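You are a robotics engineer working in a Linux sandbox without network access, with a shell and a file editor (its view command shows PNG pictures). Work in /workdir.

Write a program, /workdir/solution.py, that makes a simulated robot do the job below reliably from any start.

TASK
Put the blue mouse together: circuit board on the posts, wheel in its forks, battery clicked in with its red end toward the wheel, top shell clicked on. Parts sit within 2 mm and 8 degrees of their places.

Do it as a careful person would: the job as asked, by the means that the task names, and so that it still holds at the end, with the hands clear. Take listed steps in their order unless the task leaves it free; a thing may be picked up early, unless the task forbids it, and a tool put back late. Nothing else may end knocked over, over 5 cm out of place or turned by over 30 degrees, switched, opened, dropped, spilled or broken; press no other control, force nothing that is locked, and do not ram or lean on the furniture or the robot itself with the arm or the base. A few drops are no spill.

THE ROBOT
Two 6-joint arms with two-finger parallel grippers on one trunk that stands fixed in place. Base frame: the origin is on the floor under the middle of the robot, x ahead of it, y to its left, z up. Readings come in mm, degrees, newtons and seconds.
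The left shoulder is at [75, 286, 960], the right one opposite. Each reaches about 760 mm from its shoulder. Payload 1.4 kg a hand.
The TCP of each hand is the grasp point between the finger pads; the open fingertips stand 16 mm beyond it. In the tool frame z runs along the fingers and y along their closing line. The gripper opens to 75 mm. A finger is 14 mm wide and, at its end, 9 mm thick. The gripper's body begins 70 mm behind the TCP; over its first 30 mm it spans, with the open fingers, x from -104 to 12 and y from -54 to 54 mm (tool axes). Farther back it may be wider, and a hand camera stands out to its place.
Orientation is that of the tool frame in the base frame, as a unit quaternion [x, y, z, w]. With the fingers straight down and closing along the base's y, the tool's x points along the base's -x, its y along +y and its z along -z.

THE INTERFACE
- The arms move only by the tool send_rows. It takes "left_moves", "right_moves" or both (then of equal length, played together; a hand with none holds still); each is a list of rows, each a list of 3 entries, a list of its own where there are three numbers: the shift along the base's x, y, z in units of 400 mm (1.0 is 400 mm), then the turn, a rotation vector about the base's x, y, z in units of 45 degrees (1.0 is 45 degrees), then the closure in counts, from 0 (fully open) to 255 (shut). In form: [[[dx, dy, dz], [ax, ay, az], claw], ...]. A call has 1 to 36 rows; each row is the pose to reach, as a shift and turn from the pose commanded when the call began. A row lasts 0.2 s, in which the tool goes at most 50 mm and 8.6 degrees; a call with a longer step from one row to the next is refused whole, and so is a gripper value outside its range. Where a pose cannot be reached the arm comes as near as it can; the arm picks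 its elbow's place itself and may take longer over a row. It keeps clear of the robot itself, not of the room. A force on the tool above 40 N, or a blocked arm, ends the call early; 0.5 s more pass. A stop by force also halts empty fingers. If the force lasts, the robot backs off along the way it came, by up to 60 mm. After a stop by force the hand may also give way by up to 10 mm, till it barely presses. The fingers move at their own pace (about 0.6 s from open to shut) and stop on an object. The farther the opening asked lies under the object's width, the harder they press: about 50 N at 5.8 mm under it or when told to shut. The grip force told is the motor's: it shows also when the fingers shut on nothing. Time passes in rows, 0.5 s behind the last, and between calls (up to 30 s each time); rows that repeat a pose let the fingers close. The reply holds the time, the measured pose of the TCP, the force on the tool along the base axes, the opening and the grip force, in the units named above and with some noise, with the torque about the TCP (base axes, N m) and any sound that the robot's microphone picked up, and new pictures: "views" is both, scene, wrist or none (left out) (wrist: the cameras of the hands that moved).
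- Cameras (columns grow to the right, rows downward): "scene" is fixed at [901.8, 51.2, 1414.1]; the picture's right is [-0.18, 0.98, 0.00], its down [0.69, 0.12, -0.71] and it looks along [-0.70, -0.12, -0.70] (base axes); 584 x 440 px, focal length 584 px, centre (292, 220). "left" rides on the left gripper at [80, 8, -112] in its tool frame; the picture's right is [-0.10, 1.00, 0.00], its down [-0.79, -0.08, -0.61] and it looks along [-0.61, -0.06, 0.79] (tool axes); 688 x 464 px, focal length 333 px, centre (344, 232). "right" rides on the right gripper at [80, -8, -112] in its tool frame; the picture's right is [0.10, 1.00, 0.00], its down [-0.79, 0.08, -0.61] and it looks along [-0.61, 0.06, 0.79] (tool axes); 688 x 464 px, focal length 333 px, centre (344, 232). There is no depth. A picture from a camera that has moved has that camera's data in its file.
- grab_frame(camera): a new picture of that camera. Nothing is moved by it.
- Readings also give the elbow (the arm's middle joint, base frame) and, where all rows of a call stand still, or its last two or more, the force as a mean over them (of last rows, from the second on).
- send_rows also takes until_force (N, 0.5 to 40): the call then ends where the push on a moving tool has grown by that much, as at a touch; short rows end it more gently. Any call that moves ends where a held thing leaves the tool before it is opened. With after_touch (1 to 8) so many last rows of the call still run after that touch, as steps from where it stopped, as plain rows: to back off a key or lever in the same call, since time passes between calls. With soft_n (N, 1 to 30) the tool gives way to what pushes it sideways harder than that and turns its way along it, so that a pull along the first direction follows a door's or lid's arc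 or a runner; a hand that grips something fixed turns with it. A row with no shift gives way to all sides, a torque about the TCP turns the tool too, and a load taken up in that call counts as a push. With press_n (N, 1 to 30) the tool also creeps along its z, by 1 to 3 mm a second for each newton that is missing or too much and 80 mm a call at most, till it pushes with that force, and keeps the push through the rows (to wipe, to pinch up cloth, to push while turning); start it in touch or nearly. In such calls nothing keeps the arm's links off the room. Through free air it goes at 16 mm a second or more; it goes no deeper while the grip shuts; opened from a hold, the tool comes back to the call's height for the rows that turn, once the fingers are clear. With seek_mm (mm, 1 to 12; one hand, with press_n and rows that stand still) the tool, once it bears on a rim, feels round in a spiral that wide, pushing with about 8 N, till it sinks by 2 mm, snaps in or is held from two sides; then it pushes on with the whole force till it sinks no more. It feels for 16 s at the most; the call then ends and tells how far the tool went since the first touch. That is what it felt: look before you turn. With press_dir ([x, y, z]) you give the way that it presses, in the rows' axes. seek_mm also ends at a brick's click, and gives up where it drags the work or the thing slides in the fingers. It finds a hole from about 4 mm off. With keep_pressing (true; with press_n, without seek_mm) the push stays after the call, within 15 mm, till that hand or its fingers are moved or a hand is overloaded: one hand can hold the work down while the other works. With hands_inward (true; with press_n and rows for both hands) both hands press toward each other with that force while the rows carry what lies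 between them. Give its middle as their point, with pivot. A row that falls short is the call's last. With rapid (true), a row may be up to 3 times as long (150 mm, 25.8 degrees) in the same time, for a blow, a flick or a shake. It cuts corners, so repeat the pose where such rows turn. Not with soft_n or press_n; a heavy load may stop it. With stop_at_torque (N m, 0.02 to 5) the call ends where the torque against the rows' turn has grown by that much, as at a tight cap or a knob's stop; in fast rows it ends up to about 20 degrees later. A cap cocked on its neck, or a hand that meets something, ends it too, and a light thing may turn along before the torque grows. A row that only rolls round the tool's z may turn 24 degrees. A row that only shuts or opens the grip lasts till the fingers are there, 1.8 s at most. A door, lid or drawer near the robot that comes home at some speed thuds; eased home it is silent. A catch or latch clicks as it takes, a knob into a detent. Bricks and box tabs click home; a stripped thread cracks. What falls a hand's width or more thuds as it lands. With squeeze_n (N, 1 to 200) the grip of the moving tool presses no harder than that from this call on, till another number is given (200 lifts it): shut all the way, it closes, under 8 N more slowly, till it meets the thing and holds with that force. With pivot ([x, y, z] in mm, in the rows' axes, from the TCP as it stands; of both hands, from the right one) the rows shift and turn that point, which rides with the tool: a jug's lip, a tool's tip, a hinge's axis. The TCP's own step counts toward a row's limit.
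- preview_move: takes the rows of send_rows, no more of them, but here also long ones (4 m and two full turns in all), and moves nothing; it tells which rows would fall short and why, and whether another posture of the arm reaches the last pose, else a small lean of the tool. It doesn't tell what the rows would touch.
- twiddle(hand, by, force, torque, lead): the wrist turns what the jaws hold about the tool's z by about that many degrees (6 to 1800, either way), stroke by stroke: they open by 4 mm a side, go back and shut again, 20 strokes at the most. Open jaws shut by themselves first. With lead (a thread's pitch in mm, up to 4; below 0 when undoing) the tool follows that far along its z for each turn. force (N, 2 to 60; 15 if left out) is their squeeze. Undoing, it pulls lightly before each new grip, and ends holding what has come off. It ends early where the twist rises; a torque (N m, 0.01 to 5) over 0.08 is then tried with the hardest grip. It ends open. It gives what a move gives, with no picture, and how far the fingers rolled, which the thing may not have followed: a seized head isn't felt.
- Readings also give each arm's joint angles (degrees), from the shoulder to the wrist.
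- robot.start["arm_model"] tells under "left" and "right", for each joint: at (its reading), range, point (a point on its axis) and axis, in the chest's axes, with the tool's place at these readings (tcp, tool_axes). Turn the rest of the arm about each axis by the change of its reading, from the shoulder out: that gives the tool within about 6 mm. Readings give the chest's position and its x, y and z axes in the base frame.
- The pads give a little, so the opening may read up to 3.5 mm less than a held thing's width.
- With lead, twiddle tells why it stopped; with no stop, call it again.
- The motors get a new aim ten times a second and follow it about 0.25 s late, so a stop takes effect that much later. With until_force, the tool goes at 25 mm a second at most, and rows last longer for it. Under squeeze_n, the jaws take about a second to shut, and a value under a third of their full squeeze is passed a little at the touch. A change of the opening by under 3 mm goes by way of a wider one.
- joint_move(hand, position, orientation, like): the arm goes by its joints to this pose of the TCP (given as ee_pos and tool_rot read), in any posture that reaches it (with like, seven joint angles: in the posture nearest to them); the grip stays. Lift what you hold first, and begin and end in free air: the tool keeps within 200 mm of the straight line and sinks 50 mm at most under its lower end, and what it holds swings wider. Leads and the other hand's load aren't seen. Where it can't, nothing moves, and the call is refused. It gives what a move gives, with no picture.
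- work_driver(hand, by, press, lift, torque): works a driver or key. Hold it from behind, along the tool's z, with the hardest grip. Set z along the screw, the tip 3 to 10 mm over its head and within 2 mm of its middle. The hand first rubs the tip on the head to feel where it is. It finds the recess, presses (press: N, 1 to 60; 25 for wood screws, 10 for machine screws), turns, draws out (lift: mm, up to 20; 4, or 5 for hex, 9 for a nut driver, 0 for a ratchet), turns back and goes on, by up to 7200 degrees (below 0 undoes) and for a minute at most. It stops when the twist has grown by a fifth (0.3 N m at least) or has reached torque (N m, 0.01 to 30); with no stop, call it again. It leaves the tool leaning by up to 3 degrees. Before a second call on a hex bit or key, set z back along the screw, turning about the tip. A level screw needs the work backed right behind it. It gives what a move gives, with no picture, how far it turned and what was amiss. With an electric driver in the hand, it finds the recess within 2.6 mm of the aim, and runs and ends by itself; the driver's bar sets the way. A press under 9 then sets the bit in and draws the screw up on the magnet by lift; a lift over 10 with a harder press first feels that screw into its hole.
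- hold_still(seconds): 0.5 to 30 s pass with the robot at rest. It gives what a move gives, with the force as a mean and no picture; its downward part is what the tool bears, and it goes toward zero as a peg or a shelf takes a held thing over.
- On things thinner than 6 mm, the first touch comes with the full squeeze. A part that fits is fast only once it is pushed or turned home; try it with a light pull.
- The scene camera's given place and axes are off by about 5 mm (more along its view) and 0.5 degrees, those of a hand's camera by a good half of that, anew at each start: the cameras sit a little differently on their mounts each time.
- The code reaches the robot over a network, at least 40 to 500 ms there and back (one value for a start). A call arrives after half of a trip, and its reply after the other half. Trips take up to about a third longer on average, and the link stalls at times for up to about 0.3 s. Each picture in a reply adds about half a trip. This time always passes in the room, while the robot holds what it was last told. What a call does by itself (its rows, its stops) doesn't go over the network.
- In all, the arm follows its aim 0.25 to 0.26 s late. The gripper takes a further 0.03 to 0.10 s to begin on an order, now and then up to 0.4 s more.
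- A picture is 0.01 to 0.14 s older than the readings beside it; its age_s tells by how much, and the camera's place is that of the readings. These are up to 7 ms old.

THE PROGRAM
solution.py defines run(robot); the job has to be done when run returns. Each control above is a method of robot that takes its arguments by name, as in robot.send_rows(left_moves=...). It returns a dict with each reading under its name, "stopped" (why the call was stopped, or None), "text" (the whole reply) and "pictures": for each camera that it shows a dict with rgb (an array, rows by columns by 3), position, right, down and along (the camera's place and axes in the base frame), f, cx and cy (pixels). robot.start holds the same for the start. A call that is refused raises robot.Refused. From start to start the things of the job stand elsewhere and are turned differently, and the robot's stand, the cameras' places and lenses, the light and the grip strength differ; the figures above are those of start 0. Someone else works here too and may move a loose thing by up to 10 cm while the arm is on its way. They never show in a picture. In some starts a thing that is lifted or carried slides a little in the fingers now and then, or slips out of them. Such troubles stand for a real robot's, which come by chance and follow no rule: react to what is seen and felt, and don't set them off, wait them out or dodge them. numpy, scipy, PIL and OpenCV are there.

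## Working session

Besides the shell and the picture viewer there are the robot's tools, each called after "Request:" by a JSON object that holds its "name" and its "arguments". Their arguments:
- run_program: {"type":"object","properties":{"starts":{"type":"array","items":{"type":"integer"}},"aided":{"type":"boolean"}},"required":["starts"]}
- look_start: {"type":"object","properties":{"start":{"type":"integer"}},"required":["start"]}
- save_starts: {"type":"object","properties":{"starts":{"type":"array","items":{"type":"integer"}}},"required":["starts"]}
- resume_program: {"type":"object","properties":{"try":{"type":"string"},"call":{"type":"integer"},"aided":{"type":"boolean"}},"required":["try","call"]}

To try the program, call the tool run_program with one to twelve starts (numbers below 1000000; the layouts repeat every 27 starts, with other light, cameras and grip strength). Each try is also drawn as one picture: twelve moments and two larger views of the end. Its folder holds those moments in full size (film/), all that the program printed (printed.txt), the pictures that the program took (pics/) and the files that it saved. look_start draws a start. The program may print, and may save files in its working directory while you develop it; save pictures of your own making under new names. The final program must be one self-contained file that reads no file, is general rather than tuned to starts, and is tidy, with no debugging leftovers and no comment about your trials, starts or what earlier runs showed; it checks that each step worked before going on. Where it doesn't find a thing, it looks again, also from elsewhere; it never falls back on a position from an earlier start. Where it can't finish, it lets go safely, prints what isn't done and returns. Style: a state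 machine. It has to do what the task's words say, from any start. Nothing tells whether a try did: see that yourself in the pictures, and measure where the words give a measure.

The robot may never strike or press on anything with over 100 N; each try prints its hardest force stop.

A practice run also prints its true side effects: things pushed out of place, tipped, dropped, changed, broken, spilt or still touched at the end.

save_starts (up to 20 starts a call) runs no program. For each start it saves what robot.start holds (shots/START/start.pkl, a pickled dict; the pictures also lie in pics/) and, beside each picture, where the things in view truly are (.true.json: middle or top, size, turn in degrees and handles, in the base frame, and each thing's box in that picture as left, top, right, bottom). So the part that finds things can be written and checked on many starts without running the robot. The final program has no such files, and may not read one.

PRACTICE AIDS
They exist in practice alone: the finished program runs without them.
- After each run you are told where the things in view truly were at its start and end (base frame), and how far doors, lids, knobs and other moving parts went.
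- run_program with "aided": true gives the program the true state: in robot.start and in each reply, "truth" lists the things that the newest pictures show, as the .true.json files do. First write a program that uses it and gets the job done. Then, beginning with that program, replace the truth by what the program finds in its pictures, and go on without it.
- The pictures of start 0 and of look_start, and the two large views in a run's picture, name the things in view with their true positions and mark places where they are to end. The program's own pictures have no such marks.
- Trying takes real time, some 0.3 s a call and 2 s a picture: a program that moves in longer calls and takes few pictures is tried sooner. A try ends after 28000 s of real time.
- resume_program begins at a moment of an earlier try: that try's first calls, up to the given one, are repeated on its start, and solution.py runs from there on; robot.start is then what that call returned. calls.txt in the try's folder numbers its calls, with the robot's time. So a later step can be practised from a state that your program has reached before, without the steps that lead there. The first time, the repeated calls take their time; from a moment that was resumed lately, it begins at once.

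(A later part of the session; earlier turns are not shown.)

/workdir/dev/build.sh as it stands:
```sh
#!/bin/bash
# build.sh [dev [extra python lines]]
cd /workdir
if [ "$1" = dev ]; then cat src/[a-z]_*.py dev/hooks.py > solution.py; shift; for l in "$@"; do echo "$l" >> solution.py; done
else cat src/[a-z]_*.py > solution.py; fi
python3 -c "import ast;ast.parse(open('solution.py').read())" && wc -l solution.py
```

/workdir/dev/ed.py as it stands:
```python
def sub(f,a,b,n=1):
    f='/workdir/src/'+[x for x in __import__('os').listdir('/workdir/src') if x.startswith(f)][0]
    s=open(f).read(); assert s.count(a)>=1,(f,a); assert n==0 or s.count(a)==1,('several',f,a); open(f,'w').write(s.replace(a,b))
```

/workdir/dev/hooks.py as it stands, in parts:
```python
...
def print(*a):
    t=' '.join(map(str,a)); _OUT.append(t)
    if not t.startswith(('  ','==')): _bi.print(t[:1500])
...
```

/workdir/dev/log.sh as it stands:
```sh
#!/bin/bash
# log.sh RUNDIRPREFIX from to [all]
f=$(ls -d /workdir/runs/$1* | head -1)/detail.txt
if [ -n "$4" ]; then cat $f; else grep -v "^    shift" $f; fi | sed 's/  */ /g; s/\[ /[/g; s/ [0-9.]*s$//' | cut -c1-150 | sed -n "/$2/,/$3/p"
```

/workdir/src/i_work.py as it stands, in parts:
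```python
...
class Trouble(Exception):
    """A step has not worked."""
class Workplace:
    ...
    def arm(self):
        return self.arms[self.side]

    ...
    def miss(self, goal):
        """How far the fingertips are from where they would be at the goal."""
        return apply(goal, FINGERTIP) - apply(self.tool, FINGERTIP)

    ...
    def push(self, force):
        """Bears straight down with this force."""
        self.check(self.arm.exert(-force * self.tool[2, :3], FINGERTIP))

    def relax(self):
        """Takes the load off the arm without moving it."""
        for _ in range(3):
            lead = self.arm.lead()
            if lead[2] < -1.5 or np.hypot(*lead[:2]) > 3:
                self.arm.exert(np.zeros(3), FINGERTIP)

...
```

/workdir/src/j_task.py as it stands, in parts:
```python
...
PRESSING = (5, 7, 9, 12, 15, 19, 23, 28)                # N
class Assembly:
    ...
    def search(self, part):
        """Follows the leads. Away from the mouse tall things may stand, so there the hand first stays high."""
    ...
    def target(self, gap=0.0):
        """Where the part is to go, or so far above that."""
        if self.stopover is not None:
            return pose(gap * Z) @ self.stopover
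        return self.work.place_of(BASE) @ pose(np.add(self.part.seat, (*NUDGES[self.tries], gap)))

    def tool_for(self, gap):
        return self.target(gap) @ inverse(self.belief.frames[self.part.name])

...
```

```bash
cd /workdir/dev && ./log.sh 025_start40 '== insert wheel' '== release' all | cut -c1-125 | grep -v "look\|travel" | sed 's/twist [0-9.]* //; s/ op .* gap/ gap/; s/ op .*//' | head -44; ./log.sh 025_start43 '== insert circ' '== recover' all | cut -c1-125 | sed 's/twist [0-9.]* //; s/ op .* gap/ gap/; s/ op .*//' | head -12;  ./log.sh 025_start44 '== reach circ' '== plan' | head -16 | grep -v "grip\|travel"
```

```text
== insert wheel #79 t=138 cpu=33
 shift #80 asked [0.7 -0.5 -2.5] went [0.7 -0.3 -0.3] lead [1.5 -0.1 0.1] F [0.3 -0.7 0. ]
 shift #81 asked [0.3 -0.3 -2.5] went [0.9 -1. -0.6] lead [1. 0.7 -2. ] F [1.1 -0.7 0.6]
 shift #82 asked [-0.2 0.3 -2.5] went [0.8 -0.4 -1.8] lead [-0. 1.4 -2.8] F [0. -0.4 0.6]
 shift #83 asked [-0.7 0.6 -2.5] went [-2.8 1.7 -6.3] lead [1.9 0.5 1.1] F [2. -1.3 -0.4]
 shift #84 asked [0.9 -0.4 -2.5] went [1. -0.5 -0.5] lead [1.7 0.5 -1. ] F [-1. 1. 0.]
 shift #85 asked [0.4 -0.1 -2.5] went [1.4 -0.6 -1.6] lead [0.7 0.9 -2.1] F [1.2 -1.2 0.7]
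 shift #86 asked [-0.5 0.2 -2.5] went [-0.7 0.5 -3.1] lead [0.8 0.6 -1.5] F [-0.5 0.3 0.3]
 shift #87 asked [-0.1 -0.1 -2.5] went [0.8 -1.1 -1.1] lead [-0. 1.6 -3.1] F [-0.3 -0.3 0.6]
 shift #88 asked [-0.5 0.6 -2.5] went [-0.7 1. -4.2] lead [0.1 1.2 -1.4] F [2.7 -1.8 0.5]
 shift #89 asked [-0.1 -0.1 -2.5] went [0.1 0.2 -0.2] lead [-0.2 0.9 -3.7] F [3. -2.2 2.2]
 shift #90 asked [-0.2 -0.2 -2.5] went [-0.1 -0.4 -0.3] lead [-0.4 1.2 -6. ] F [-0.4 0.2 3. ]
 exert #91 0 went [0.9 -1.2 3.2] lead [-0.9 1.2 -3.2] F [-0.1 0.1 -0. ] gap 2.3
 exert #92 0 went [-0.1 0. 0.2] lead [0.1 -0. -0.2] F [-1. 0.4 -0.3] gap 2.5
Setback with the wheel: it has stopped 3 mm above its seat.
== recover wheel #92 t=156 cpu=33
 shift #93 asked [0. 0. 33.3] went [1. 0.5 30.8] lead [-1. -0.4 2.3] F [-0.4 0.2 -0.3]
== carry wheel #93 t=158 cpu=33
 wheel ok *0.70 s0.3 d0.6 n57 [-1.8 -0.2 38.9 -0.1 1.1 0. ]
 bottom shell ok *0.56 s2.1 d1.1 n986 | 0.56 s1.2 d1.1 n1015 [431.1 -16.6 770.1]
== align wheel #95 t=160 cpu=35
 shift #96 asked [1.5 -1.6 -6.7] went [1.9 -2.1 -1. ] lead [0.3 -0.8 0.3] F [-1.3 1.1 0.1]
 shift #97 asked [-0.2 0.3 -5.8] went [-0.5 0.7 -8.3] lead [0.4 -1. 2.9] F [2.7 -1.9 0.2]
 wheel ok *0.70 s0.2 d0.4 n58 [-0.3 -0.5 29.1 -0.2 0.8 0.1]
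 bottom shell ok *0.58 s1.4 d0.5 n1022 | 0.58 s0.9 d0.4 n1015 [431.4 -16.7 770. ]
 shift #99 asked [-0.1 -0.6 -8.4] went [-0.3 -0.6 -7.6] lead [0.4 -1. 2.1] F [0.7 -0.4 0.2]
 wheel ok *0.71 s0.2 d0.5 n57 [-0.1 -0.3 21.7 -0.1 0.7 0.1]
 bottom shell ok *0.58 s0.9 d0.3 n1030 | 0.58 s0.7 d0.3 n1025 [431.5 -16.7 769.9]
 shift #101 asked [-0.4 -0.4 0. ] went [-0.7 -0.6 -0.5] lead [0.3 -0.9 2.4] F [2.9 -1.7 -0. ]
== insert wheel #101 t=171 cpu=38
 shift #102 asked [0.2 0.1 -2.5] went [0.4 -0.1 -2.7] lead [0.1 -0.7 2.6] F [1.9 -0.8 0.4]
 shift #103 asked [-0. 0.1 -2.5] went [0.3 0.5 -2.2] lead [-0.2 -1. 2.3] F [3.2 -1.9 0.4]
 shift #104 asked [-0.2 -0.1 -2.5] went [-1. 0.1 -3.5] lead [0.5 -1.2 3.3] F [2.6 -1.2 -0. ]
 shift #105 asked [0.4 -0.2 -2.5] went [0.2 -0.2 -3. ] lead [0.7 -1.2 3.8] F [1.8 -1.1 0.1]
 shift #106 asked [0.3 -0.1 -2.5] went [0.4 -0.4 -1. ] lead [0.7 -0.9 2.2] F [1.8 -1.2 0.4]
 shift #107 asked [0.1 0.1 -2.5] went [0.2 0.8 -1.6] lead [0.5 -1.6 1.2] F [1.4 -0.6 -0.1]
 shift #108 asked [-0. -0.3 -2.5] went [-0.5 -0.4 -2.9] lead [0.9 -1.5 1.6] F [0.7 -0.8 0.2]
 shift #109 asked [0.2 -0.1 -2.5] went [1. -0.6 -1.1] lead [0.1 -0.9 0.1] F [1.1 -0.6 0.4]
 shift #110 asked [-0.4 0.3 -2.5] went [-1.2 0.8 -3.9] lead [0.8 -1.3 1.5] F [1.5 -0.7 0.5]
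 shift #111 asked [0.3 -0.2 -2.5] went [0.1 -0.1 -0.2] lead [1. -1.3 -0.8] F [0.9 -0.7 2.6]
 shift #112 asked [0.3 -0.1 -2.5] went [0.2 -0.2 -0.1] lead [1.1 -1.3 -3.2] F [1.5 -0.4 2. ]
 shift #113 asked [0.2 -0. -2.5] went [0.1 -0.3 -0.2] lead [1.1 -1. -5.6] F [2.3 -1.3 3.3]
 exert #114 0 went [-0.4 0.2 0.5] lead [0.4 -0.2 -0.5] F [0.2 -0.3 -0.3] gap -0.6
== release wheel #114 t=190 cpu=38
== insert circuit board #33 t=60 cpu=15
 shift #34 asked [-0.5 0.3 -2.5] went [-0.1 -0.4 -0.9] lead [-0.1 1.6 -2.3] F [0.4 -0.3 0.6]
 shift #35 asked [-0.4 0.5 -2.5] went [-0.8 1.1 -2.4] lead [0.3 1. -2.4] F [0.1 -0.5 0.5]
 shift #36 asked [0.1 -0.2 -2.5] went [0. -0.3 -2.4] lead [0.4 1.2 -2.5] F [-0.1 0. 0.4]
 shift #37 asked [0.1 0. -2.5] went [0.6 0. -1.6] lead [-0.2 1.2 -3.4] F [-0.8 0.5 2.1]
 shift #38 asked [-0.3 0. -2.5] went [-0.1 -0.2 -0.1] lead [-0.3 1.4 -5.8] F [0.4 -0.6 3.1]
 exert #39 5 went [-1. -0.3 -0.5] lead [-9.2 3.5 -15.5] F [-1.9 1.7 4.3] gap 5.3
 exert #40 7 went [-0.5 -0.6 -0.4] lead [-13.7 5.2 -21.7] F [1.1 -0. 7.2] gap 4.9
 exert #41 9 went [-0.7 -0.3 -0.5] lead [-17.8 6.3 -27.8] F [-0.5 1. 9.3] gap 4.4
 exert #42 0 went [0.9 0.5 1.3] lead [-0.9 -0.4 -1.3] F [-0.6 0.8 0.3] gap 5.7
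Setback with the circuit board: it has stopped 6 mm above its seat.
== recover circuit board #42 t=73 cpu=16
== reach circuit board #7 t=20 cpu=11 ('left', (0, 6, 10.8), 0, -1, 0, 0, '')
 look #10 left camera fingers *0.87 s0.9 d0.3 n281
 circuit board NO 0.00 s0.2 d0.6 n433 | 0.00 s0.3 d1.0 n410 [-171.7 42.2 0.2 -4.8 -29.1 18.7]
Setback with the circuit board: it is not seen where it lay.
== recover circuit board #10 t=29 cpu=12
== choose circuit board #11 t=32 cpu=12
== find circuit board #11 t=32 cpu=12
 look #13 left camera fingers *0.92 s0.3 d0.0 n254
 recognise circuit board [280.5 286.5 773.2] 1.10 n369 [283.1 287.4 756.8]
 circuit board ok *1.10 s1.9 d8.5 n367 [-230.8 26.6 -9.1 0.3 0.6 12.4]
 bottom shell ok *0.72 s1.1 d2.6 n475 [406.7 84.9 762.4]
 tub of screws ok *0.56 s1.7 d1.3 n252 [496.9 261.5 759.9]
```

```bash
cd /workdir/dev && for d in ../runs/02[0125]*; do awk -v n=$(basename $d) '/^== reach circ/{r=$0; sub(/.*\(.[lr]/,"",r)} /Setback with the circuit board: it has stopped/{f=f"X"} /^== insert circ/{ins=1} ins&&/exert/{g=$NF} /^== inspect circ/{p=1;ins=0} p&&/circuit board ok/{s=$0; sub(/.*\[/,"",s); sub(/\].*/,"",s); gsub(/ +/," ",s); print n, "gap",g, s, r, f; p=0; f=""}' $d/detail.txt; done | cut -c1-130
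```

```text
020_start27 gap 0.8  0.2 -0.1 0.4 -0.3 0.3 -1.4 eft', (0, 6, 10.8), 0, -1, 0, 0, '') 
020_start28 gap -0.2 -0.2 0.6 -0.1 0.1 -0. 0.  ight', (0, 6, 10.8), 0, -1, -15, 0, '') 
020_start31 gap -1.5  0.5 0.6 -0.6 -0.5 1. 0.3 eft', (0, 6, 10.8), 0, 1, 15, 4, '') XXX
020_start37 gap -0.4 -0.1 -0.4 -0.2 -0.5 0.2 0.3 eft', (0, 6, 10.8), 0, -1, 0, 0, '') 
020_start53 gap -1.4  0.6 0.2 -0.9 -0.1 1. 0.4 ight', (0, 6, 8), 1, -1, 10, 0, '') 
021_start31 gap -1.2  0.6 0.6 0.3 0.2 -0.4 0.2 eft', (0, 6, 10.8), 0, 1, 15, 8, '') X
021_start41 gap 0.1  0.4 0.1 -0.1 -0.2 0.3 -0.1 ight', (0, 6, 8), 1, 1, -20, 0, '') 
021_start49 gap -0.5 -0. -0.5 -0.3 -0.1 0.6 -0.1 eft', (0, 6, 8), 1, 1, -5, 0, '') 
021_start50 gap 0.6 -0.1 0.5 -0.1 0. -0.3 0.3 ight', (0, 6, 8), 1, -1, -10, 4, '') X
021_start53 gap -0.8  0.2 -0.4 -0.2 0.1 -0.1 0.1 ight', (0, 6, 8), 1, -1, 10, 0, '') 
022_start29 gap -1.0  0.3 -0.3 -0.4 -0.2 0.5 0.1 eft', (0, 6, 10.8), 0, -1, 0, 0, '') 
022_start30 gap -0.7  0.6 0.6 -0.1 0.1 -0. -0.1 eft', (0, 6, 10.8), 0, 1, 15, 0, '') 
022_start32 gap -0.9 -0.3 0.3 -0.4 -0. -0.1 0.3 eft', (0, 6, 10.8), 0, 1, 5, 0, '') 
022_start33 gap -0.9  0.7 -0.3 -0.5 0. 0.1 -0.4 eft', (0, 6, 10.8), 0, 1, 15, 0, '') X
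022_start36 gap 0.2  0.1 0.1 0.4 -0.2 0.1 -0.3 eft', (0, 6, 10.8), 0, -1, -15, 0, '') 
022_start53 gap -1.4 -0.3 -0.1 -0.7 -0.4 -0.6 1.2 ight', (0, 6, 8), 1, -1, 10, 0, '') 
025_start28 gap -0.4 -0.2 0.6 -0.1 0.1 -0. 0.1 ight', (0, 6, 10.8), 0, -1, -15, 0, '') 
025_start39 gap -0.5 -0.5 -0.4 -0.3 -0.1 -0.2 0.2 ight', (0, 6, 10.8), 0, -1, -15, 0, '') 
025_start40 gap -1.4 -0.5 0.3 -0.5 0.4 -0.7 -0.2 eft', (0, 6, 10.8), 0, 1, 0, 0, '') 
025_start43 gap 0.3 -0.2 0.1 -0.4 0.5 -0.2 -0.2 eft', (0, 6, 10.8), 0, 1, 0, 0, '') X
025_start44 gap -0.3 -0.2 -0.4 -0.1 -0.4 -0.1 0.2 eft', (0, 6, 10.8), 0, -1, 0, 0, '') 
025_start53 gap -1.1 -0.1 -0.5 -0.7 -0.1 -0.6 -0.2 ight', (0, 6, 8), 1, -1, 10, 0, '') 
```

```bash
cd /workdir/dev && python3 - <<'E'
from ed import sub
sub('j','''            raise Trouble("it has not met its seat")
        for force in PRESSING:
            gap = -work.miss(self.tool_for(0))[2]
            seated = work.arm.snapped and force > 7 if part.clicks else gap < 0.5
            if seated or force > 9 and (gap > 7 or not part.clicks):
                break
            work.push(force)
        work.relax()
        gap = -work.miss(self.tool_for(0))[2]
''','''            raise Trouble("it has not met its seat")
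        at_touch = self.gap
        for force in PRESSING:
            seated = work.arm.snapped and force > 7 if part.clicks else self.gap < 0.5
            if seated or force > 9 and (self.gap > 7 or not part.clicks):
                break
            work.push(force)
        work.relax()
        gap = min(self.gap, at_touch + 1)
''')
sub('j','''    def has_part(self''','''    @property
    def gap(self):
        """How high the held part is over its target."""
        return -self.work.miss(self.tool_for(0))[2]

    def has_part(self''')
E
./build.sh dev
```

```text
1967 solution.py
```

Request:
{"name": "run_program", "arguments": {"starts": [45,46,47,52,34,35,38,42,48,51]}}

```text
start 45: the program ran to its end; ended at 307 s after 175 calls; force stops 0; side effects: none; picture: runs/026_start45/film.png
truly, at the start (base frame, mm): mouse circuit board middle [376.0, 87.0, 780.0], turned -143.0 degrees; orange scroll wheel middle [456.0, 159.0, 777.0], turned -45.0 degrees; mouse battery middle [531.0, 34.0, 771.0], turned -45.0 degrees; blue top shell middle [576.0, -11.0, 778.0], turned -45.0 degrees; yellow screwdriver middle [377.0, 375.0, 766.0], turned 129.0 degrees; 8 mm case screw middle [523.0, 263.0, 769.0], turned -135.0 degrees; 6 mm case screw middle [524.0, 283.0, 767.0], turned 114.0 degrees; smartphone middle [457.0, 395.0, 764.0], turned -55.0 degrees; 6 mm case screw middle [535.0, 242.0, 767.0], turned -145.0 degrees; 6 mm case screw middle [538.0, 258.0, 767.0], turned -123.0 degrees; 6 mm case screw middle [537.0, 283.0, 767.0], turned 51.0 degrees; mouse bottom shell middle [481.0, 85.0, 772.0], turned -45.0 degrees; 6 mm case screw middle [545.0, 270.0, 767.0], turned 2.0 degrees; 8 mm case screw middle [552.0, 250.0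, 772.0], turned 153.0 degrees; 8 mm case screw middle [551.0, 239.0, 768.0], turned 166.0 degrees; shallow service tray middle [484.0, 81.0, 770.0], turned -45.0 degrees
truly, at the end (base frame, mm): orange scroll wheel middle [499.0, 109.0, 785.0], turned -44.0 degrees; blue top shell middle [476.0, 84.0, 786.0], turned -44.0 degrees; yellow screwdriver middle [377.0, 375.0, 766.0], turned 129.0 degrees; green screwdriver middle [368.0, 528.0, 771.0], turned 43.0 degrees; smartphone middle [457.0, 395.0, 764.0], turned -55.0 degrees; 6 mm case screw middle [524.0, 283.0, 767.0], turned 114.0 degrees; 8 mm case screw middle [523.0, 263.0, 769.0], turned -135.0 degrees; eraser middle [460.0, 485.0, 764.0], turned -43.0 degrees; 6 mm case screw middle [537.0, 283.0, 767.0], turned 51.0 degrees; 6 mm case screw middle [538.0, 258.0, 767.0], turned -123.0 degrees; 6 mm case screw middle [535.0, 242.0, 767.0], turned -145.0 degrees; 6 mm case screw middle [545.0, 270.0, 767.0], turned 2.0 degrees; 6 mm case screw middle [552.0, 288.0, 767.0], turned -83.0 degrees; 8 mm case screw middle [552.0, 250.0, 772.0], turned 153.0 degrees; 8 mm case screw middle [551.0, 239.0, 768.0], turned 166.0 degrees; 6 mm case screw middle [558.0, 315.0, 767.0], turned 36.0 degrees
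truly, parts that move: bench drawer slides from 0 (shut) to 300 (open) mm: 0 at the start, 0 to 0 on the way, 0 at the end
The mouse is put together.
END calls 175 t=307 cpu=45

start 46: the program ran to its end; ended at 347 s after 205 calls; force stops 0; side effects: none; picture: runs/026_start46/film.png
truly, at the start (base frame, mm): mouse circuit board middle [230.0, 164.0, 776.0], turned -138.0 degrees; orange scroll wheel middle [315.0, 89.0, 777.0], turned -45.0 degrees; mouse battery middle [390.0, -36.0, 771.0], turned -45.0 degrees; blue top shell middle [435.0, -81.0, 778.0], turned -45.0 degrees; 6 mm case screw middle [382.0, 212.0, 767.0], turned 114.0 degrees; 8 mm case screw middle [382.0, 193.0, 769.0], turned -135.0 degrees; 6 mm case screw middle [391.0, 202.0, 767.0], turned 163.0 degrees; 6 mm case screw middle [395.0, 212.0, 767.0], turned 51.0 degrees; 6 mm case screw middle [397.0, 187.0, 767.0], turned -123.0 degrees; 6 mm case screw middle [398.0, 197.0, 768.0], turned 48.0 degrees; screw tub middle [429.0, 191.0, 787.0], turned -45.0 degrees; 6 mm case screw middle [403.0, 199.0, 767.0], turned 2.0 degrees; 8 mm case screw middle [411.0, 179.0, 772.0], turned 153.0 degrees; 6 mm case screw middle [410.0, 217.0, 767.0], turned -83.0 degrees; 6 mm case screw middle [394.0, 171.0, 767.0], turned -145.0 degrees; 6 mm case screw middle [400.0, 181.0, 767.0], turned 129.0 degrees
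truly, at the end (base frame, mm): orange scroll wheel middle [361.0, 39.0, 785.0], turned -45.0 degrees; blue top shell middle [338.0, 14.0, 786.0], turned -44.0 degrees; yellow screwdriver middle [236.0, 304.0, 766.0], turned 129.0 degrees; smartphone middle [316.0, 325.0, 764.0], turned -55.0 degrees; green screwdriver middle [227.0, 457.0, 771.0], turned 43.0 degrees; eraser middle [318.0, 414.0, 764.0], turned -43.0 degrees; memory stick middle [468.0, 344.0, 823.0], turned -130.0 degrees; wired mouse middle [391.0, 416.0, 779.0], turned -57.0 degrees; memory stick middle [480.0, 346.0, 820.0], turned 51.0 degrees; memory stick middle [483.0, 361.0, 817.0], turned -124.0 degrees; memory stick middle [498.0, 317.0, 827.0], turned 51.0 degrees; keypad phone middle [341.0, 478.0, 766.0], turned -58.0 degrees; screw tub middle [429.0, 191.0, 787.0], turned -45.0 degrees; memory stick middle [489.0, 369.0, 814.0], turned -124.0 degrees; memory stick middle [497.0, 377.0, 812.0], turned -124.0 degrees; memory stick middle [501.0, 383.0, 811.0], turned -124.0 degrees
truly, parts that move: bench drawer slides from 0 (shut) to 300 (open) mm: 0 at the start, 0 to 0 on the way, 0 at the end; Enter key slides from 0 (shut) to 4 (open) mm: -0 at the start, -0 to -0 on the way, -0 at the end
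Setback with the top shell: there was no room for a finger beside it.
The mouse is put together.
END calls 205 t=347 cpu=43

start 47: the program ran to its end; ended at 283 s after 182 calls; force stops 0; side effects: none; picture: runs/026_start47/film.png
truly, at the start (base frame, mm): mouse circuit board middle [342.0, 158.0, 778.0], turned -169.0 degrees; orange scroll wheel middle [386.0, 89.0, 777.0], turned -45.0 degrees; mouse battery middle [461.0, -36.0, 771.0], turned -45.0 degrees; blue top shell middle [506.0, -81.0, 778.0], turned -45.0 degrees; yellow screwdriver middle [307.0, 304.0, 766.0], turned 129.0 degrees; mouse bottom shell middle [410.0, 14.0, 772.0], turned -45.0 degrees; 8 mm case screw middle [453.0, 193.0, 769.0], turned -135.0 degrees; 6 mm case screw middle [464.0, 171.0, 767.0], turned -145.0 degrees; 6 mm case screw middle [453.0, 212.0, 767.0], turned 114.0 degrees; shallow service tray middle [414.0, 11.0, 770.0], turned -45.0 degrees; 6 mm case screw middle [461.0, 202.0, 767.0], turned 163.0 degrees; 6 mm case screw middle [468.0, 187.0, 767.0], turned -123.0 degrees; 6 mm case screw middle [471.0, 181.0, 767.0], turned 129.0 degrees; 8 mm case screw middle [478.0, 153.0, 767.0], turned 60.0 degrees; 8 mm case screw middle [482.0, 158.0, 767.0], turned -108.0 degrees; 8 mm case screw middle [480.0, 169.0, 768.0], turned 166.0 degrees
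truly, at the end (base frame, mm): mouse circuit board middle [428.0, 35.0, 779.0], turned -45.0 degrees; orange scroll wheel middle [432.0, 40.0, 785.0], turned -45.0 degrees; mouse battery middle [392.0, -1.0, 775.0], turned -45.0 degrees; blue top shell middle [408.0, 15.0, 786.0], turned -45.0 degrees; yellow screwdriver middle [307.0, 304.0, 766.0], turned 129.0 degrees; smartphone middle [387.0, 325.0, 764.0], turned -55.0 degrees; 6 mm case screw middle [453.0, 212.0, 767.0], turned 114.0 degrees; 8 mm case screw middle [453.0, 193.0, 769.0], turned -135.0 degrees; 6 mm case screw middle [461.0, 202.0, 767.0], turned 163.0 degrees; 6 mm case screw middle [466.0, 212.0, 767.0], turned 51.0 degrees; 6 mm case screw middle [469.0, 197.0, 768.0], turned 48.0 degrees; 6 mm case screw middle [468.0, 187.0, 767.0], turned -123.0 degrees; 6 mm case screw middle [471.0, 181.0, 767.0], turned 129.0 degrees; 6 mm case screw middle [464.0, 171.0, 767.0], turned -145.0 degrees; 8 mm case screw middle [482.0, 179.0, 772.0], turned 153.0 degrees; screw tub middle [499.0, 191.0, 787.0], turned -45.0 degrees
truly, parts that move: bench drawer slides from 0 (shut) to 300 (open) mm: 0 at the start, 0 to 0 on the way, 0 at the end
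Setback with the battery: the bottom shell was not where it had been.
The mouse is put together.
END calls 182 t=283 cpu=43

start 52: the program ran to its end; ended at 267 s after 172 calls; force stops 0; side effects: none; picture: runs/026_start52/film.png
truly, at the start (base frame, mm): mouse circuit board middle [275.0, 64.0, 778.0], turned -69.0 degrees; orange scroll wheel middle [386.0, 89.0, 777.0], turned -45.0 degrees; mouse battery middle [461.0, -36.0, 771.0], turned -45.0 degrees; blue top shell middle [506.0, -81.0, 778.0], turned -45.0 degrees; yellow screwdriver middle [307.0, 304.0, 766.0], turned 129.0 degrees; mouse bottom shell middle [410.0, 14.0, 772.0], turned -45.0 degrees; shallow service tray middle [414.0, 11.0, 770.0], turned -45.0 degrees; 6 mm case screw middle [469.0, 198.0, 768.0], turned 48.0 degrees; 8 mm case screw middle [482.0, 180.0, 772.0], turned 153.0 degrees; screw tub middle [499.0, 191.0, 787.0], turned -45.0 degrees; 6 mm case screw middle [487.0, 192.0, 767.0], turned 164.0 degrees; 6 mm case screw middle [481.0, 217.0, 767.0], turned -83.0 degrees; 8 mm case screw middle [502.0, 186.0, 773.0], turned 155.0 degrees; smartphone middle [387.0, 325.0, 764.0], turned -55.0 degrees; 8 mm case screw middle [501.0, 200.0, 769.0], turned -70.0 degrees; 6 mm case screw middle [497.0, 222.0, 767.0], turned 125.0 degrees
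truly, at the end (base frame, mm): mouse circuit board middle [429.0, 35.0, 779.0], turned -45.0 degrees; orange scroll wheel middle [434.0, 39.0, 785.0], turned -45.0 degrees; mouse battery middle [394.0, 0.0, 775.0], turned -45.0 degrees; blue top shell middle [409.0, 16.0, 786.0], turned -45.0 degrees; yellow screwdriver middle [307.0, 304.0, 766.0], turned 129.0 degrees; green screwdriver middle [297.0, 457.0, 771.0], turned 43.0 degrees; smartphone middle [387.0, 325.0, 764.0], turned -55.0 degrees; eraser middle [389.0, 415.0, 764.0], turned -43.0 degrees; wired mouse middle [462.0, 417.0, 779.0], turned -57.0 degrees; keypad phone middle [411.0, 478.0, 766.0], turned -58.0 degrees; monitor plug middle [278.0, 535.0, 767.0], turned 34.0 degrees; keyboard receiver middle [216.0, 548.0, 789.0], turned 138.0 degrees; memory stick middle [538.0, 345.0, 823.0], turned -130.0 degrees; screw tub middle [499.0, 191.0, 787.0], turned -45.0 degrees; memory stick middle [551.0, 346.0, 820.0], turned 51.0 degrees; memory stick middle [553.0, 361.0, 817.0], turned -124.0 degrees
truly, parts that move: bench drawer slides from 0 (shut) to 300 (open) mm: 0 at the start, 0 to 0 on the way, 0 at the end
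The mouse is put together.
END calls 172 t=267 cpu=35

start 34: the program ran to its end; ended at 370 s after 242 calls; force stops 0; side effects: none; picture: runs/026_start34/film.png
truly, at the start (base frame, mm): mouse circuit board middle [449.0, 336.0, 779.0], turned 55.0 degrees; orange scroll wheel middle [310.0, 285.0, 777.0], turned 0.0 degrees; mouse battery middle [452.0, 250.0, 771.0], turned 0.0 degrees; blue top shell middle [515.0, 250.0, 778.0], turned 0.0 degrees; 6 mm case screw middle [308.0, 399.0, 767.0], turned -100.0 degrees; 8 mm case screw middle [284.0, 406.0, 769.0], turned -90.0 degrees; mouse bottom shell middle [380.0, 250.0, 772.0], turned 0.0 degrees; 6 mm case screw middle [298.0, 413.0, 767.0], turned -78.0 degrees; 8 mm case screw middle [314.0, 417.0, 772.0], turned -162.0 degrees; 8 mm case screw middle [329.0, 403.0, 767.0], turned -63.0 degrees; 8 mm case screw middle [320.0, 409.0, 768.0], turned -149.0 degrees; 8 mm case screw middle [323.0, 421.0, 773.0], turned -63.0 degrees; 6 mm case screw middle [305.0, 411.0, 767.0], turned 174.0 degrees; 6 mm case screw middle [283.0, 419.0, 767.0], turned -152.0 degrees; 6 mm case screw middle [271.0, 420.0, 767.0], turned 159.0 degrees; 6 mm case screw middle [314.0, 411.0, 768.0], turned -53.0 degrees
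truly, at the end (base frame, mm): orange scroll wheel middle [382.0, 281.0, 785.0], turned -2.0 degrees; blue top shell middle [381.0, 247.0, 786.0], turned -2.0 degrees; screw tub middle [318.0, 438.0, 787.0], turned 0.0 degrees; mouse bottom shell middle [381.0, 247.0, 772.0], turned -2.0 degrees; shallow service tray middle [385.0, 250.0, 770.0], turned 0.0 degrees; yellow screwdriver middle [102.0, 382.0, 766.0], turned 174.0 degrees; smartphone middle [144.0, 453.0, 764.0], turned -10.0 degrees; memory stick middle [278.0, 576.0, 827.0], turned 96.0 degrees; memory stick middle [237.0, 574.0, 823.0], turned -85.0 degrees; memory stick middle [310.0, 581.0, 823.0], turned -85.0 degrees; memory stick middle [245.0, 584.0, 820.0], turned 96.0 degrees; bench drawer middle [315.0, 290.0, 661.0], slid to 0.0 (shut 0.0, open 300.0); memory stick middle [236.0, 596.0, 817.0], turned -79.0 degrees; memory stick middle [312.0, 594.0, 819.0], turned 91.0 degrees; memory stick middle [235.0, 607.0, 814.0], turned -79.0 degrees; memory stick middle [275.0, 608.0, 807.0], turned 102.0 degrees
truly, parts that move: bench drawer slides from 0 (shut) to 300 (open) mm: 0 at the start, 0 to 0 on the way, 0 at the end
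Setback with the circuit board: it has stopped 6 mm above its seat.
Setback with the circuit board: it has stopped 6 mm above its seat.
Setback with the circuit board: it has stopped 5 mm above its seat.
The mouse is put together.
END calls 242 t=370 cpu=50

start 35: the program ran to its end; ended at 346 s after 174 calls; force stops 0; side effects: none; picture: runs/026_start35/film.png
truly, at the start (base frame, mm): mouse circuit board middle [362.0, -86.0, 769.0], turned -36.0 degrees; orange scroll wheel middle [386.0, 89.0, 777.0], turned -45.0 degrees; mouse battery middle [461.0, -36.0, 771.0], turned -45.0 degrees; blue top shell middle [506.0, -81.0, 778.0], turned -45.0 degrees; yellow screwdriver middle [307.0, 304.0, 766.0], turned 129.0 degrees; mouse bottom shell middle [410.0, 14.0, 772.0], turned -45.0 degrees; 6 mm case screw middle [469.0, 198.0, 768.0], turned 48.0 degrees; 8 mm case screw middle [482.0, 180.0, 772.0], turned 153.0 degrees; 6 mm case screw middle [466.0, 212.0, 767.0], turned 51.0 degrees; shallow service tray middle [414.0, 11.0, 770.0], turned -45.0 degrees; 8 mm case screw middle [491.0, 176.0, 773.0], turned -108.0 degrees; 6 mm case screw middle [480.0, 185.0, 767.0], turned -33.0 degrees; screw tub middle [499.0, 191.0, 787.0], turned -45.0 degrees; 6 mm case screw middle [487.0, 192.0, 767.0], turned 164.0 degrees; 6 mm case screw middle [485.0, 204.0, 767.0], turned 91.0 degrees; 6 mm case screw middle [481.0, 217.0, 767.0], turned -83.0 degrees
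truly, at the end (base frame, mm): mouse circuit board middle [430.0, 35.0, 779.0], turned -45.0 degrees; orange scroll wheel middle [434.0, 39.0, 785.0], turned -44.0 degrees; mouse battery middle [394.0, 0.0, 775.0], turned -44.0 degrees; blue top shell middle [410.0, 16.0, 786.0], turned -45.0 degrees; yellow screwdriver middle [307.0, 304.0, 766.0], turned 129.0 degrees; green screwdriver middle [297.0, 457.0, 771.0], turned 43.0 degrees; smartphone middle [387.0, 325.0, 764.0], turned -55.0 degrees; eraser middle [389.0, 415.0, 764.0], turned -43.0 degrees; wired mouse middle [462.0, 417.0, 779.0], turned -57.0 degrees; keyboard receiver middle [216.0, 548.0, 789.0], turned 138.0 degrees; monitor plug middle [278.0, 535.0, 767.0], turned 34.0 degrees; keypad phone middle [411.0, 478.0, 766.0], turned -58.0 degrees; screw tub middle [499.0, 191.0, 787.0], turned -45.0 degrees; 8 mm case screw middle [522.0, 202.0, 772.0], turned 160.0 degrees; pink box middle [594.0, 351.0, 814.0], turned -40.0 degrees; mouse bottom shell middle [410.0, 16.0, 772.0], turned -45.0 degrees
truly, parts that move: bench drawer slides from 0 (shut) to 300 (open) mm: 0 at the start, 0 to 0 on the way, 0 at the end
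The mouse is put together.
END calls 174 t=346 cpu=48

start 38: the program ran to its end; ended at 333 s after 190 calls; force stops 0; side effects: none; picture: runs/026_start38/film.png
truly, at the start (base frame, mm): mouse circuit board middle [256.0, 269.0, 777.0], turned 27.0 degrees; orange scroll wheel middle [310.0, 285.0, 777.0], turned 0.0 degrees; mouse battery middle [452.0, 250.0, 771.0], turned 0.0 degrees; blue top shell middle [515.0, 250.0, 778.0], turned 0.0 degrees; 8 mm case screw middle [284.0, 406.0, 769.0], turned -90.0 degrees; 6 mm case screw middle [308.0, 399.0, 767.0], turned -100.0 degrees; 6 mm case screw middle [271.0, 420.0, 767.0], turned 159.0 degrees; 6 mm case screw middle [283.0, 419.0, 767.0], turned -152.0 degrees; 6 mm case screw middle [298.0, 413.0, 767.0], turned -78.0 degrees; 8 mm case screw middle [314.0, 417.0, 772.0], turned -162.0 degrees; 6 mm case screw middle [305.0, 411.0, 767.0], turned 174.0 degrees; 8 mm case screw middle [323.0, 421.0, 773.0], turned -63.0 degrees; 8 mm case screw middle [320.0, 409.0, 768.0], turned -149.0 degrees; 8 mm case screw middle [329.0, 396.0, 767.0], turned 105.0 degrees; 6 mm case screw middle [292.0, 421.0, 768.0], turned 93.0 degrees; 8 mm case screw middle [329.0, 403.0, 767.0], turned -63.0 degrees
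truly, at the end (base frame, mm): orange scroll wheel middle [378.0, 282.0, 785.0], turned 1.0 degrees; blue top shell middle [379.0, 248.0, 786.0], turned 0.0 degrees; screw tub middle [318.0, 438.0, 787.0], turned 0.0 degrees; mouse bottom shell middle [379.0, 248.0, 772.0], turned 0.0 degrees; shallow service tray middle [383.0, 250.0, 770.0], turned 0.0 degrees; yellow screwdriver middle [102.0, 382.0, 766.0], turned 174.0 degrees; smartphone middle [144.0, 453.0, 764.0], turned -10.0 degrees; memory stick middle [278.0, 576.0, 827.0], turned 96.0 degrees; memory stick middle [237.0, 574.0, 823.0], turned -85.0 degrees; memory stick middle [310.0, 581.0, 823.0], turned -85.0 degrees; bench drawer middle [315.0, 290.0, 661.0], slid to 0.0 (shut 0.0, open 300.0); memory stick middle [245.0, 584.0, 820.0], turned 96.0 degrees; memory stick middle [236.0, 596.0, 817.0], turned -79.0 degrees; memory stick middle [235.0, 607.0, 814.0], turned -79.0 degrees; memory stick middle [275.0, 608.0, 807.0], turned 102.0 degrees; memory stick middle [268.0, 613.0, 808.0], turned -76.0 degrees
truly, parts that move: bench drawer slides from 0 (shut) to 300 (open) mm: 0 at the start, 0 to 0 on the way, 0 at the end
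Setback with the top shell: there was no room for a finger beside it.
The mouse is put together.
END calls 190 t=333 cpu=41

start 42: the program ran to its end; ended at 312 s after 177 calls; force stops 0; side effects: none; picture: runs/026_start42/film.png
truly, at the start (base frame, mm): mouse circuit board middle [285.0, 63.0, 777.0], turned -68.0 degrees; orange scroll wheel middle [350.0, 124.0, 777.0], turned -45.0 degrees; mouse battery middle [425.0, -1.0, 771.0], turned -45.0 degrees; blue top shell middle [470.0, -46.0, 778.0], turned -45.0 degrees; 6 mm case screw middle [426.0, 237.0, 767.0], turned 163.0 degrees; 6 mm case screw middle [432.0, 222.0, 767.0], turned -123.0 degrees; 6 mm case screw middle [431.0, 247.0, 767.0], turned 51.0 degrees; 6 mm case screw middle [433.0, 233.0, 768.0], turned 48.0 degrees; yellow screwdriver middle [271.0, 340.0, 766.0], turned 129.0 degrees; 8 mm case screw middle [446.0, 215.0, 772.0], turned 153.0 degrees; 6 mm case screw middle [436.0, 216.0, 767.0], turned 129.0 degrees; 8 mm case screw middle [456.0, 211.0, 773.0], turned -108.0 degrees; 6 mm case screw middle [442.0, 210.0, 768.0], turned -98.0 degrees; 8 mm case screw middle [445.0, 204.0, 768.0], turned 166.0 degrees; screw tub middle [464.0, 226.0, 787.0], turned -45.0 degrees; 6 mm case screw middle [445.0, 220.0, 767.0], turned -33.0 degrees
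truly, at the end (base frame, mm): orange scroll wheel middle [395.0, 74.0, 785.0], turned -45.0 degrees; blue top shell middle [372.0, 50.0, 786.0], turned -45.0 degrees; yellow screwdriver middle [271.0, 340.0, 766.0], turned 129.0 degrees; smartphone middle [351.0, 360.0, 764.0], turned -55.0 degrees; green screwdriver middle [262.0, 492.0, 771.0], turned 43.0 degrees; eraser middle [354.0, 450.0, 764.0], turned -43.0 degrees; screw tub middle [464.0, 226.0, 787.0], turned -45.0 degrees; memory stick middle [503.0, 380.0, 823.0], turned -130.0 degrees; wired mouse middle [426.0, 452.0, 779.0], turned -57.0 degrees; memory stick middle [515.0, 382.0, 820.0], turned 51.0 degrees; memory stick middle [533.0, 352.0, 827.0], turned 51.0 degrees; keypad phone middle [376.0, 513.0, 766.0], turned -58.0 degrees; memory stick middle [525.0, 404.0, 814.0], turned -124.0 degrees; memory stick middle [532.0, 412.0, 812.0], turned -124.0 degrees; monitor plug middle [243.0, 571.0, 767.0], turned 34.0 degrees; memory stick middle [560.0, 333.0, 823.0], turned -130.0 degrees
truly, parts that move: bench drawer slides from 0 (shut) to 300 (open) mm: 0 at the start, 0 to 0 on the way, 0 at the end
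The mouse is put together.
END calls 177 t=312 cpu=37

start 48: the program ran to its end; ended at 286 s after 176 calls; force stops 0; side effects: none; picture: runs/026_start48/film.png
truly, at the start (base frame, mm): mouse circuit board middle [265.0, 168.0, 769.0], turned -65.0 degrees; orange scroll wheel middle [421.0, 124.0, 777.0], turned -45.0 degrees; mouse battery middle [496.0, -1.0, 771.0], turned -45.0 degrees; blue top shell middle [541.0, -46.0, 778.0], turned -45.0 degrees; mouse bottom shell middle [445.0, 49.0, 772.0], turned -45.0 degrees; shallow service tray middle [449.0, 46.0, 770.0], turned -45.0 degrees; yellow screwdriver middle [342.0, 340.0, 766.0], turned 129.0 degrees; smartphone middle [422.0, 360.0, 764.0], turned -55.0 degrees; screw tub middle [535.0, 226.0, 787.0], turned -45.0 degrees; 6 mm case screw middle [523.0, 279.0, 767.0], turned 36.0 degrees; green screwdriver middle [333.0, 492.0, 771.0], turned 43.0 degrees; bench drawer middle [428.0, 124.0, 661.0], slid to 0.0 (shut 0.0, open 300.0); eraser middle [424.0, 450.0, 764.0], turned -43.0 degrees; memory stick middle [574.0, 380.0, 823.0], turned -130.0 degrees; memory stick middle [604.0, 352.0, 827.0], turned 51.0 degrees; memory stick middle [586.0, 382.0, 820.0], turned 51.0 degrees
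truly, at the end (base frame, mm): mouse circuit board middle [468.0, 70.0, 779.0], turned -45.0 degrees; orange scroll wheel middle [472.0, 74.0, 785.0], turned -44.0 degrees; mouse battery middle [433.0, 35.0, 774.0], turned -45.0 degrees; blue top shell middle [449.0, 51.0, 786.0], turned -45.0 degrees; yellow screwdriver middle [342.0, 340.0, 766.0], turned 129.0 degrees; green screwdriver middle [333.0, 492.0, 771.0], turned 43.0 degrees; smartphone middle [422.0, 360.0, 764.0], turned -55.0 degrees; eraser middle [424.0, 450.0, 764.0], turned -43.0 degrees; keyboard receiver middle [251.0, 583.0, 789.0], turned 138.0 degrees; monitor plug middle [313.0, 571.0, 767.0], turned 34.0 degrees; wired mouse middle [497.0, 452.0, 779.0], turned -57.0 degrees; keypad phone middle [447.0, 513.0, 766.0], turned -58.0 degrees; screw tub middle [535.0, 226.0, 787.0], turned -45.0 degrees; memory stick middle [574.0, 380.0, 823.0], turned -130.0 degrees; memory stick middle [586.0, 382.0, 820.0], turned 51.0 degrees; memory stick middle [589.0, 396.0, 817.0], turned -124.0 degrees
truly, parts that move: bench drawer slides from 0 (shut) to 300 (open) mm: 0 at the start, 0 to 0 on the way, 0 at the end
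The mouse is put together.
END calls 176 t=286 cpu=36

start 51: the program ran to its end; ended at 276 s after 177 calls; force stops 0; side effects: none; picture: runs/026_start51/film.png
truly, at the start (base frame, mm): mouse circuit board middle [253.0, 133.0, 769.0], turned -29.0 degrees; orange scroll wheel middle [350.0, 53.0, 777.0], turned -45.0 degrees; mouse battery middle [425.0, -72.0, 771.0], turned -45.0 degrees; blue top shell middle [470.0, -117.0, 778.0], turned -45.0 degrees; yellow screwdriver middle [271.0, 269.0, 766.0], turned 129.0 degrees; 6 mm case screw middle [426.0, 167.0, 767.0], turned 163.0 degrees; 6 mm case screw middle [432.0, 152.0, 767.0], turned -123.0 degrees; 6 mm case screw middle [433.0, 162.0, 768.0], turned 48.0 degrees; 6 mm case screw middle [436.0, 145.0, 767.0], turned 129.0 degrees; 8 mm case screw middle [446.0, 144.0, 772.0], turned 153.0 degrees; 8 mm case screw middle [456.0, 140.0, 773.0], turned -108.0 degrees; 6 mm case screw middle [442.0, 139.0, 768.0], turned -98.0 degrees; 6 mm case screw middle [445.0, 150.0, 767.0], turned -33.0 degrees; screw tub middle [464.0, 156.0, 787.0], turned -45.0 degrees; 6 mm case screw middle [446.0, 182.0, 767.0], turned -83.0 degrees; 6 mm case screw middle [450.0, 168.0, 767.0], turned 91.0 degrees
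truly, at the end (base frame, mm): mouse circuit board middle [399.0, 0.0, 779.0], turned -45.0 degrees; orange scroll wheel middle [403.0, 4.0, 785.0], turned -45.0 degrees; mouse battery middle [363.0, -35.0, 774.0], turned -45.0 degrees; blue top shell middle [378.0, -20.0, 786.0], turned -45.0 degrees; green screwdriver middle [262.0, 421.0, 771.0], turned 43.0 degrees; yellow screwdriver middle [271.0, 269.0, 766.0], turned 129.0 degrees; smartphone middle [351.0, 289.0, 764.0], turned -55.0 degrees; eraser middle [354.0, 379.0, 764.0], turned -43.0 degrees; wired mouse middle [426.0, 381.0, 779.0], turned -57.0 degrees; keypad phone middle [376.0, 443.0, 766.0], turned -58.0 degrees; monitor plug middle [243.0, 500.0, 767.0], turned 34.0 degrees; keyboard receiver middle [180.0, 512.0, 789.0], turned 138.0 degrees; memory stick middle [503.0, 309.0, 823.0], turned -130.0 degrees; memory stick middle [515.0, 311.0, 820.0], turned 51.0 degrees; memory stick middle [533.0, 281.0, 827.0], turned 51.0 degrees; memory stick middle [532.0, 342.0, 812.0], turned -124.0 degrees
truly, parts that move: bench drawer slides from 0 (shut) to 300 (open) mm: 0 at the start, 0 to 0 on the way, 0 at the end
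The mouse is put together.
END calls 177 t=276 cpu=36
```

```bash
cd /workdir/dev && ./log.sh 026_start47 '== carry batt' '== align' | head -14; python3 - <<'E'
import glob,re
for f in sorted(glob.glob('/workdir/runs/0[12]*/detail.txt')):
    st=None; n=0
    for l in open(f):
        if l.startswith('=='): st=l.split()[1]; part=l.split()[2]; n=0
        elif st in('pick','carry','align','set_down') and l.strip().startswith(part) and 'recognise' not in l:
            m=re.search(r'\*([\d.]+) s([\d.]+) d([\d.]+)',l)
            first=re.search(r'([\d.]+) s([\d.]+) d([\d.]+)',l)
            if not m or (st!='pick' and (float(m.group(3))>1.5 or float(first.group(2))>2.5 or l.count('|') and not first.group(0) in m.group(0) and float(first.group(1))<0.8*float(m.group(1)))): print(f.split('/')[3],st,re.sub(' +',' ',l.strip())[:120])
        if 'left the tool' in l and l.startswith(' '): print(f.split('/')[3],st,part,l.strip()[:80])
E
```

```text
== carry battery #100 t=160 cpu=25
 travel #101 right [380.3 -1.9 830.5] miss [4.7 4.6 5.5] q [42. 47. 73. 55. 91. -4.] F [-1.5 -1.4 -1.1]
 look #102 right camera
 battery ok *0.55 s0.5 d0.1 n120 | 0.56 s0.2 d0.3 n120 [-0.8 -6.2 39.5 -0.5 0.1 0.2]
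 bottom shell NO 0.17 s3.9 d8.4 n668 | 0.19 s2.2 d7.7 n700 [398.6 16.2 764.8]
 travel #103 right [384.6 3.2 871.6] miss [-0.2 -0.5 4. ] q [42. 42. 72. 56. 91. -1.] F [-0.8 -0.5 -0.7]
 look #104 right camera
 recognise bottom shell [380.2 -8.7 772.3] 0.36 n873 [393.6 5.9 760.8]
 recognise bottom shell [398.6 16.2 772.4] 0.72 n862 [399.3 11.1 762.1]
 bottom shell ok *0.72 s5.1 d3.4 n856 [410. 18.8 766.8]
 bottom shell ok *0.72 s1.2 d0.1 n858 [410.5 19.3 767. ]
 top shell ok *0.90 s2.8 d5.7 n286 [135.1 0.4 -8. 0.1 0.2 0.3]
Setback with the battery: the bottom shell was not where it had been.
== recover battery #104 t=167 cpu=32
013_start15 pick circuit board NO 0.38 s3.6 d5.4 n331 | 0.39 s1.1 d5.6 n332 [-86.9 -48.4 14. 0.7 0.9 -19.7] 1.6s
019_start3 align top shell NO 0.29 s1.0 d0.1 n354 | 0.28 s0.3 d0.8 n370 [ 0.7 0.3 42.1 -0.4 0.2 0.2] 0.6s
019_start3 align top shell NO 0.28 s0.9 d0.3 n355 | 0.28 s0.2 d0.7 n382 [ 0.1 -0.6 28.6 -0.1 0.1 0.1] 0.6s
020_start28 align wheel ok 0.46 s0.3 d0.2 n69 | *0.58 s0.7 d2.7 n75 [-0.4 -0.4 27.1 -0. 1.1 -0.3] 0.6s
020_start28 pick top #207 stopped in row 6 (right hand): the held thing left the tool; the commanded 
020_start31 align circuit board NO 0.26 s0.6 d0.3 n368 | 0.27 s0.5 d1.9 n372 [ 0.1 0.7 14.7 -0.4 0.1 -0.1] 1.0s
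020_start31 align circuit board NO 0.26 s0.6 d0.3 n366 | 0.26 s0.5 d2.1 n372 [ 0.3 0.6 14.1 -0.7 -0.2 0.4] 1.0s
020_start31 align circuit board NO 0.25 s0.7 d0.4 n369 | 0.27 s0.5 d2.1 n375 [-0.5 2.2 13.5 -0.6 0.2 -0. ] 1.0s
020_start31 align circuit board NO 0.30 s0.4 d0.2 n366 | 0.30 s0.2 d0.8 n360 [ 0.8 -0.8 24.7 -0.2 0. 0.1] 0.9s
020_start31 align circuit board NO 0.23 s0.5 d0.3 n367 | 0.24 s0.8 d3.2 n381 [ 1.1 -0.1 12.6 -0.2 0.1 0.2] 1.0s
020_start31 carry top shell ok 0.64 s9.8 d2.8 n386 | *0.68 s0.8 d2.9 n413 [-77.5 -1.9 51.9 -0.5 2.4 0. ] 1.2s
020_start53 align circuit board NO 0.30 s0.7 d0.4 n392 | 0.31 s0.2 d1.0 n399 [-0.5 -2. 24.4 -0.2 0.4 0. ] 1.2s
020_start53 align circuit board NO 0.31 s1.1 d0.7 n398 | 0.33 s0.3 d1.1 n398 [-0.6 -2.8 12.6 -0.8 0.6 -0. ] 1.0s
021_start31 carry top shell ok 0.61 s3.3 d0.6 n373 | *0.64 s0.3 d0.6 n374 [-75.6 -2.5 51.5 -0.4 -1.8 -0. ] 0.7s
021_start50 carry circuit board ok 0.95 s6.1 d2.2 n373 | *0.99 s0.7 d2.7 n369 [ 3. 16.7 45.7 2.8 -0.7 0.1] 0.9s
021_start53 carry wheel ok *0.67 s0.8 d2.1 n63 [-1.4 0.2 46. 0. 0.1 -0.2] 0.1s
021_start53 align wheel ok *0.65 s0.6 d1.6 n63 [-0.5 0.1 30.8 -0.1 -0.1 0. ] 0.1s
021_start53 carry top shell ok 0.05 s1.3 d1.5 n327 | *0.58 s1.9 d6.2 n341 [75.9 -3.3 43.7 0. 13.2 0. ] 0.7s
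022_start29 pick circuit board NO 0.32 s3.7 d5.1 n359 | 0.35 s1.5 d6.1 n357 [-51.6 70.4 24.7 -18.7 15.3 105.9] 1.1s
022_start29 set_down circuit board ok 0.59 s4.2 d6.3 n344 | *0.59 s1.7 d7.0 n347 [-134. 13.3 37.2 -1.2 -5.5 -35.1] 0.9s
022_start30 carry circuit board ok 0.56 s4.1 d1.5 n355 | *0.64 s1.1 d4.0 n362 [ 0.3 2. 43. 1.5 -1.4 -1.4] 1.2s
022_start36 carry circuit board ok 0.86 s6.3 d2.2 n415 | *0.88 s0.8 d3.1 n411 [ 1.3 -2.9 39.8 1.2 0.2 -0.9] 1.0s
022_start36 carry top shell ok 0.10 s0.5 d0.2 n364 | *0.55 s1.3 d5.4 n373 [76.6 -8.9 49.3 -3.5 0. -0.2] 1.2s
022_start53 carry wheel ok *0.70 s0.7 d1.7 n60 [-1.4 0. 45.3 0. -0.2 0.2] 0.2s
022_start53 pick top #234 stops so far: 1, the hardest at 40 N / stopped in row 4 (right hand): the h
025_start39 carry circuit board ok 0.79 s6.0 d2.0 n416 | *0.81 s0.8 d3.0 n413 [ 0.7 -0.6 44.3 1.3 -0.6 0. ] 1.4s
025_start40 carry wheel ok *0.75 s0.7 d1.8 n57 [ 0.8 3.1 46.1 0. -0.3 0.1] 0.2s
025_start43 align circuit board ok 0.44 s6.1 d1.7 n370 | *0.68 s1.1 d4.6 n357 [-0. 0.1 20.4 1.1 1. 0. ] 1.1s
025_start53 carry wheel ok *0.75 s0.8 d2.0 n53 [-0.3 0.1 46. -0.1 -0.2 0.1] 0.1s
026_start38 align battery ok 0.58 s3.4 d1.4 n116 | *0.64 s0.6 d2.4 n115 [-0.8 0.8 28.4 0.6 -0.4 0.3] 0.9s
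```

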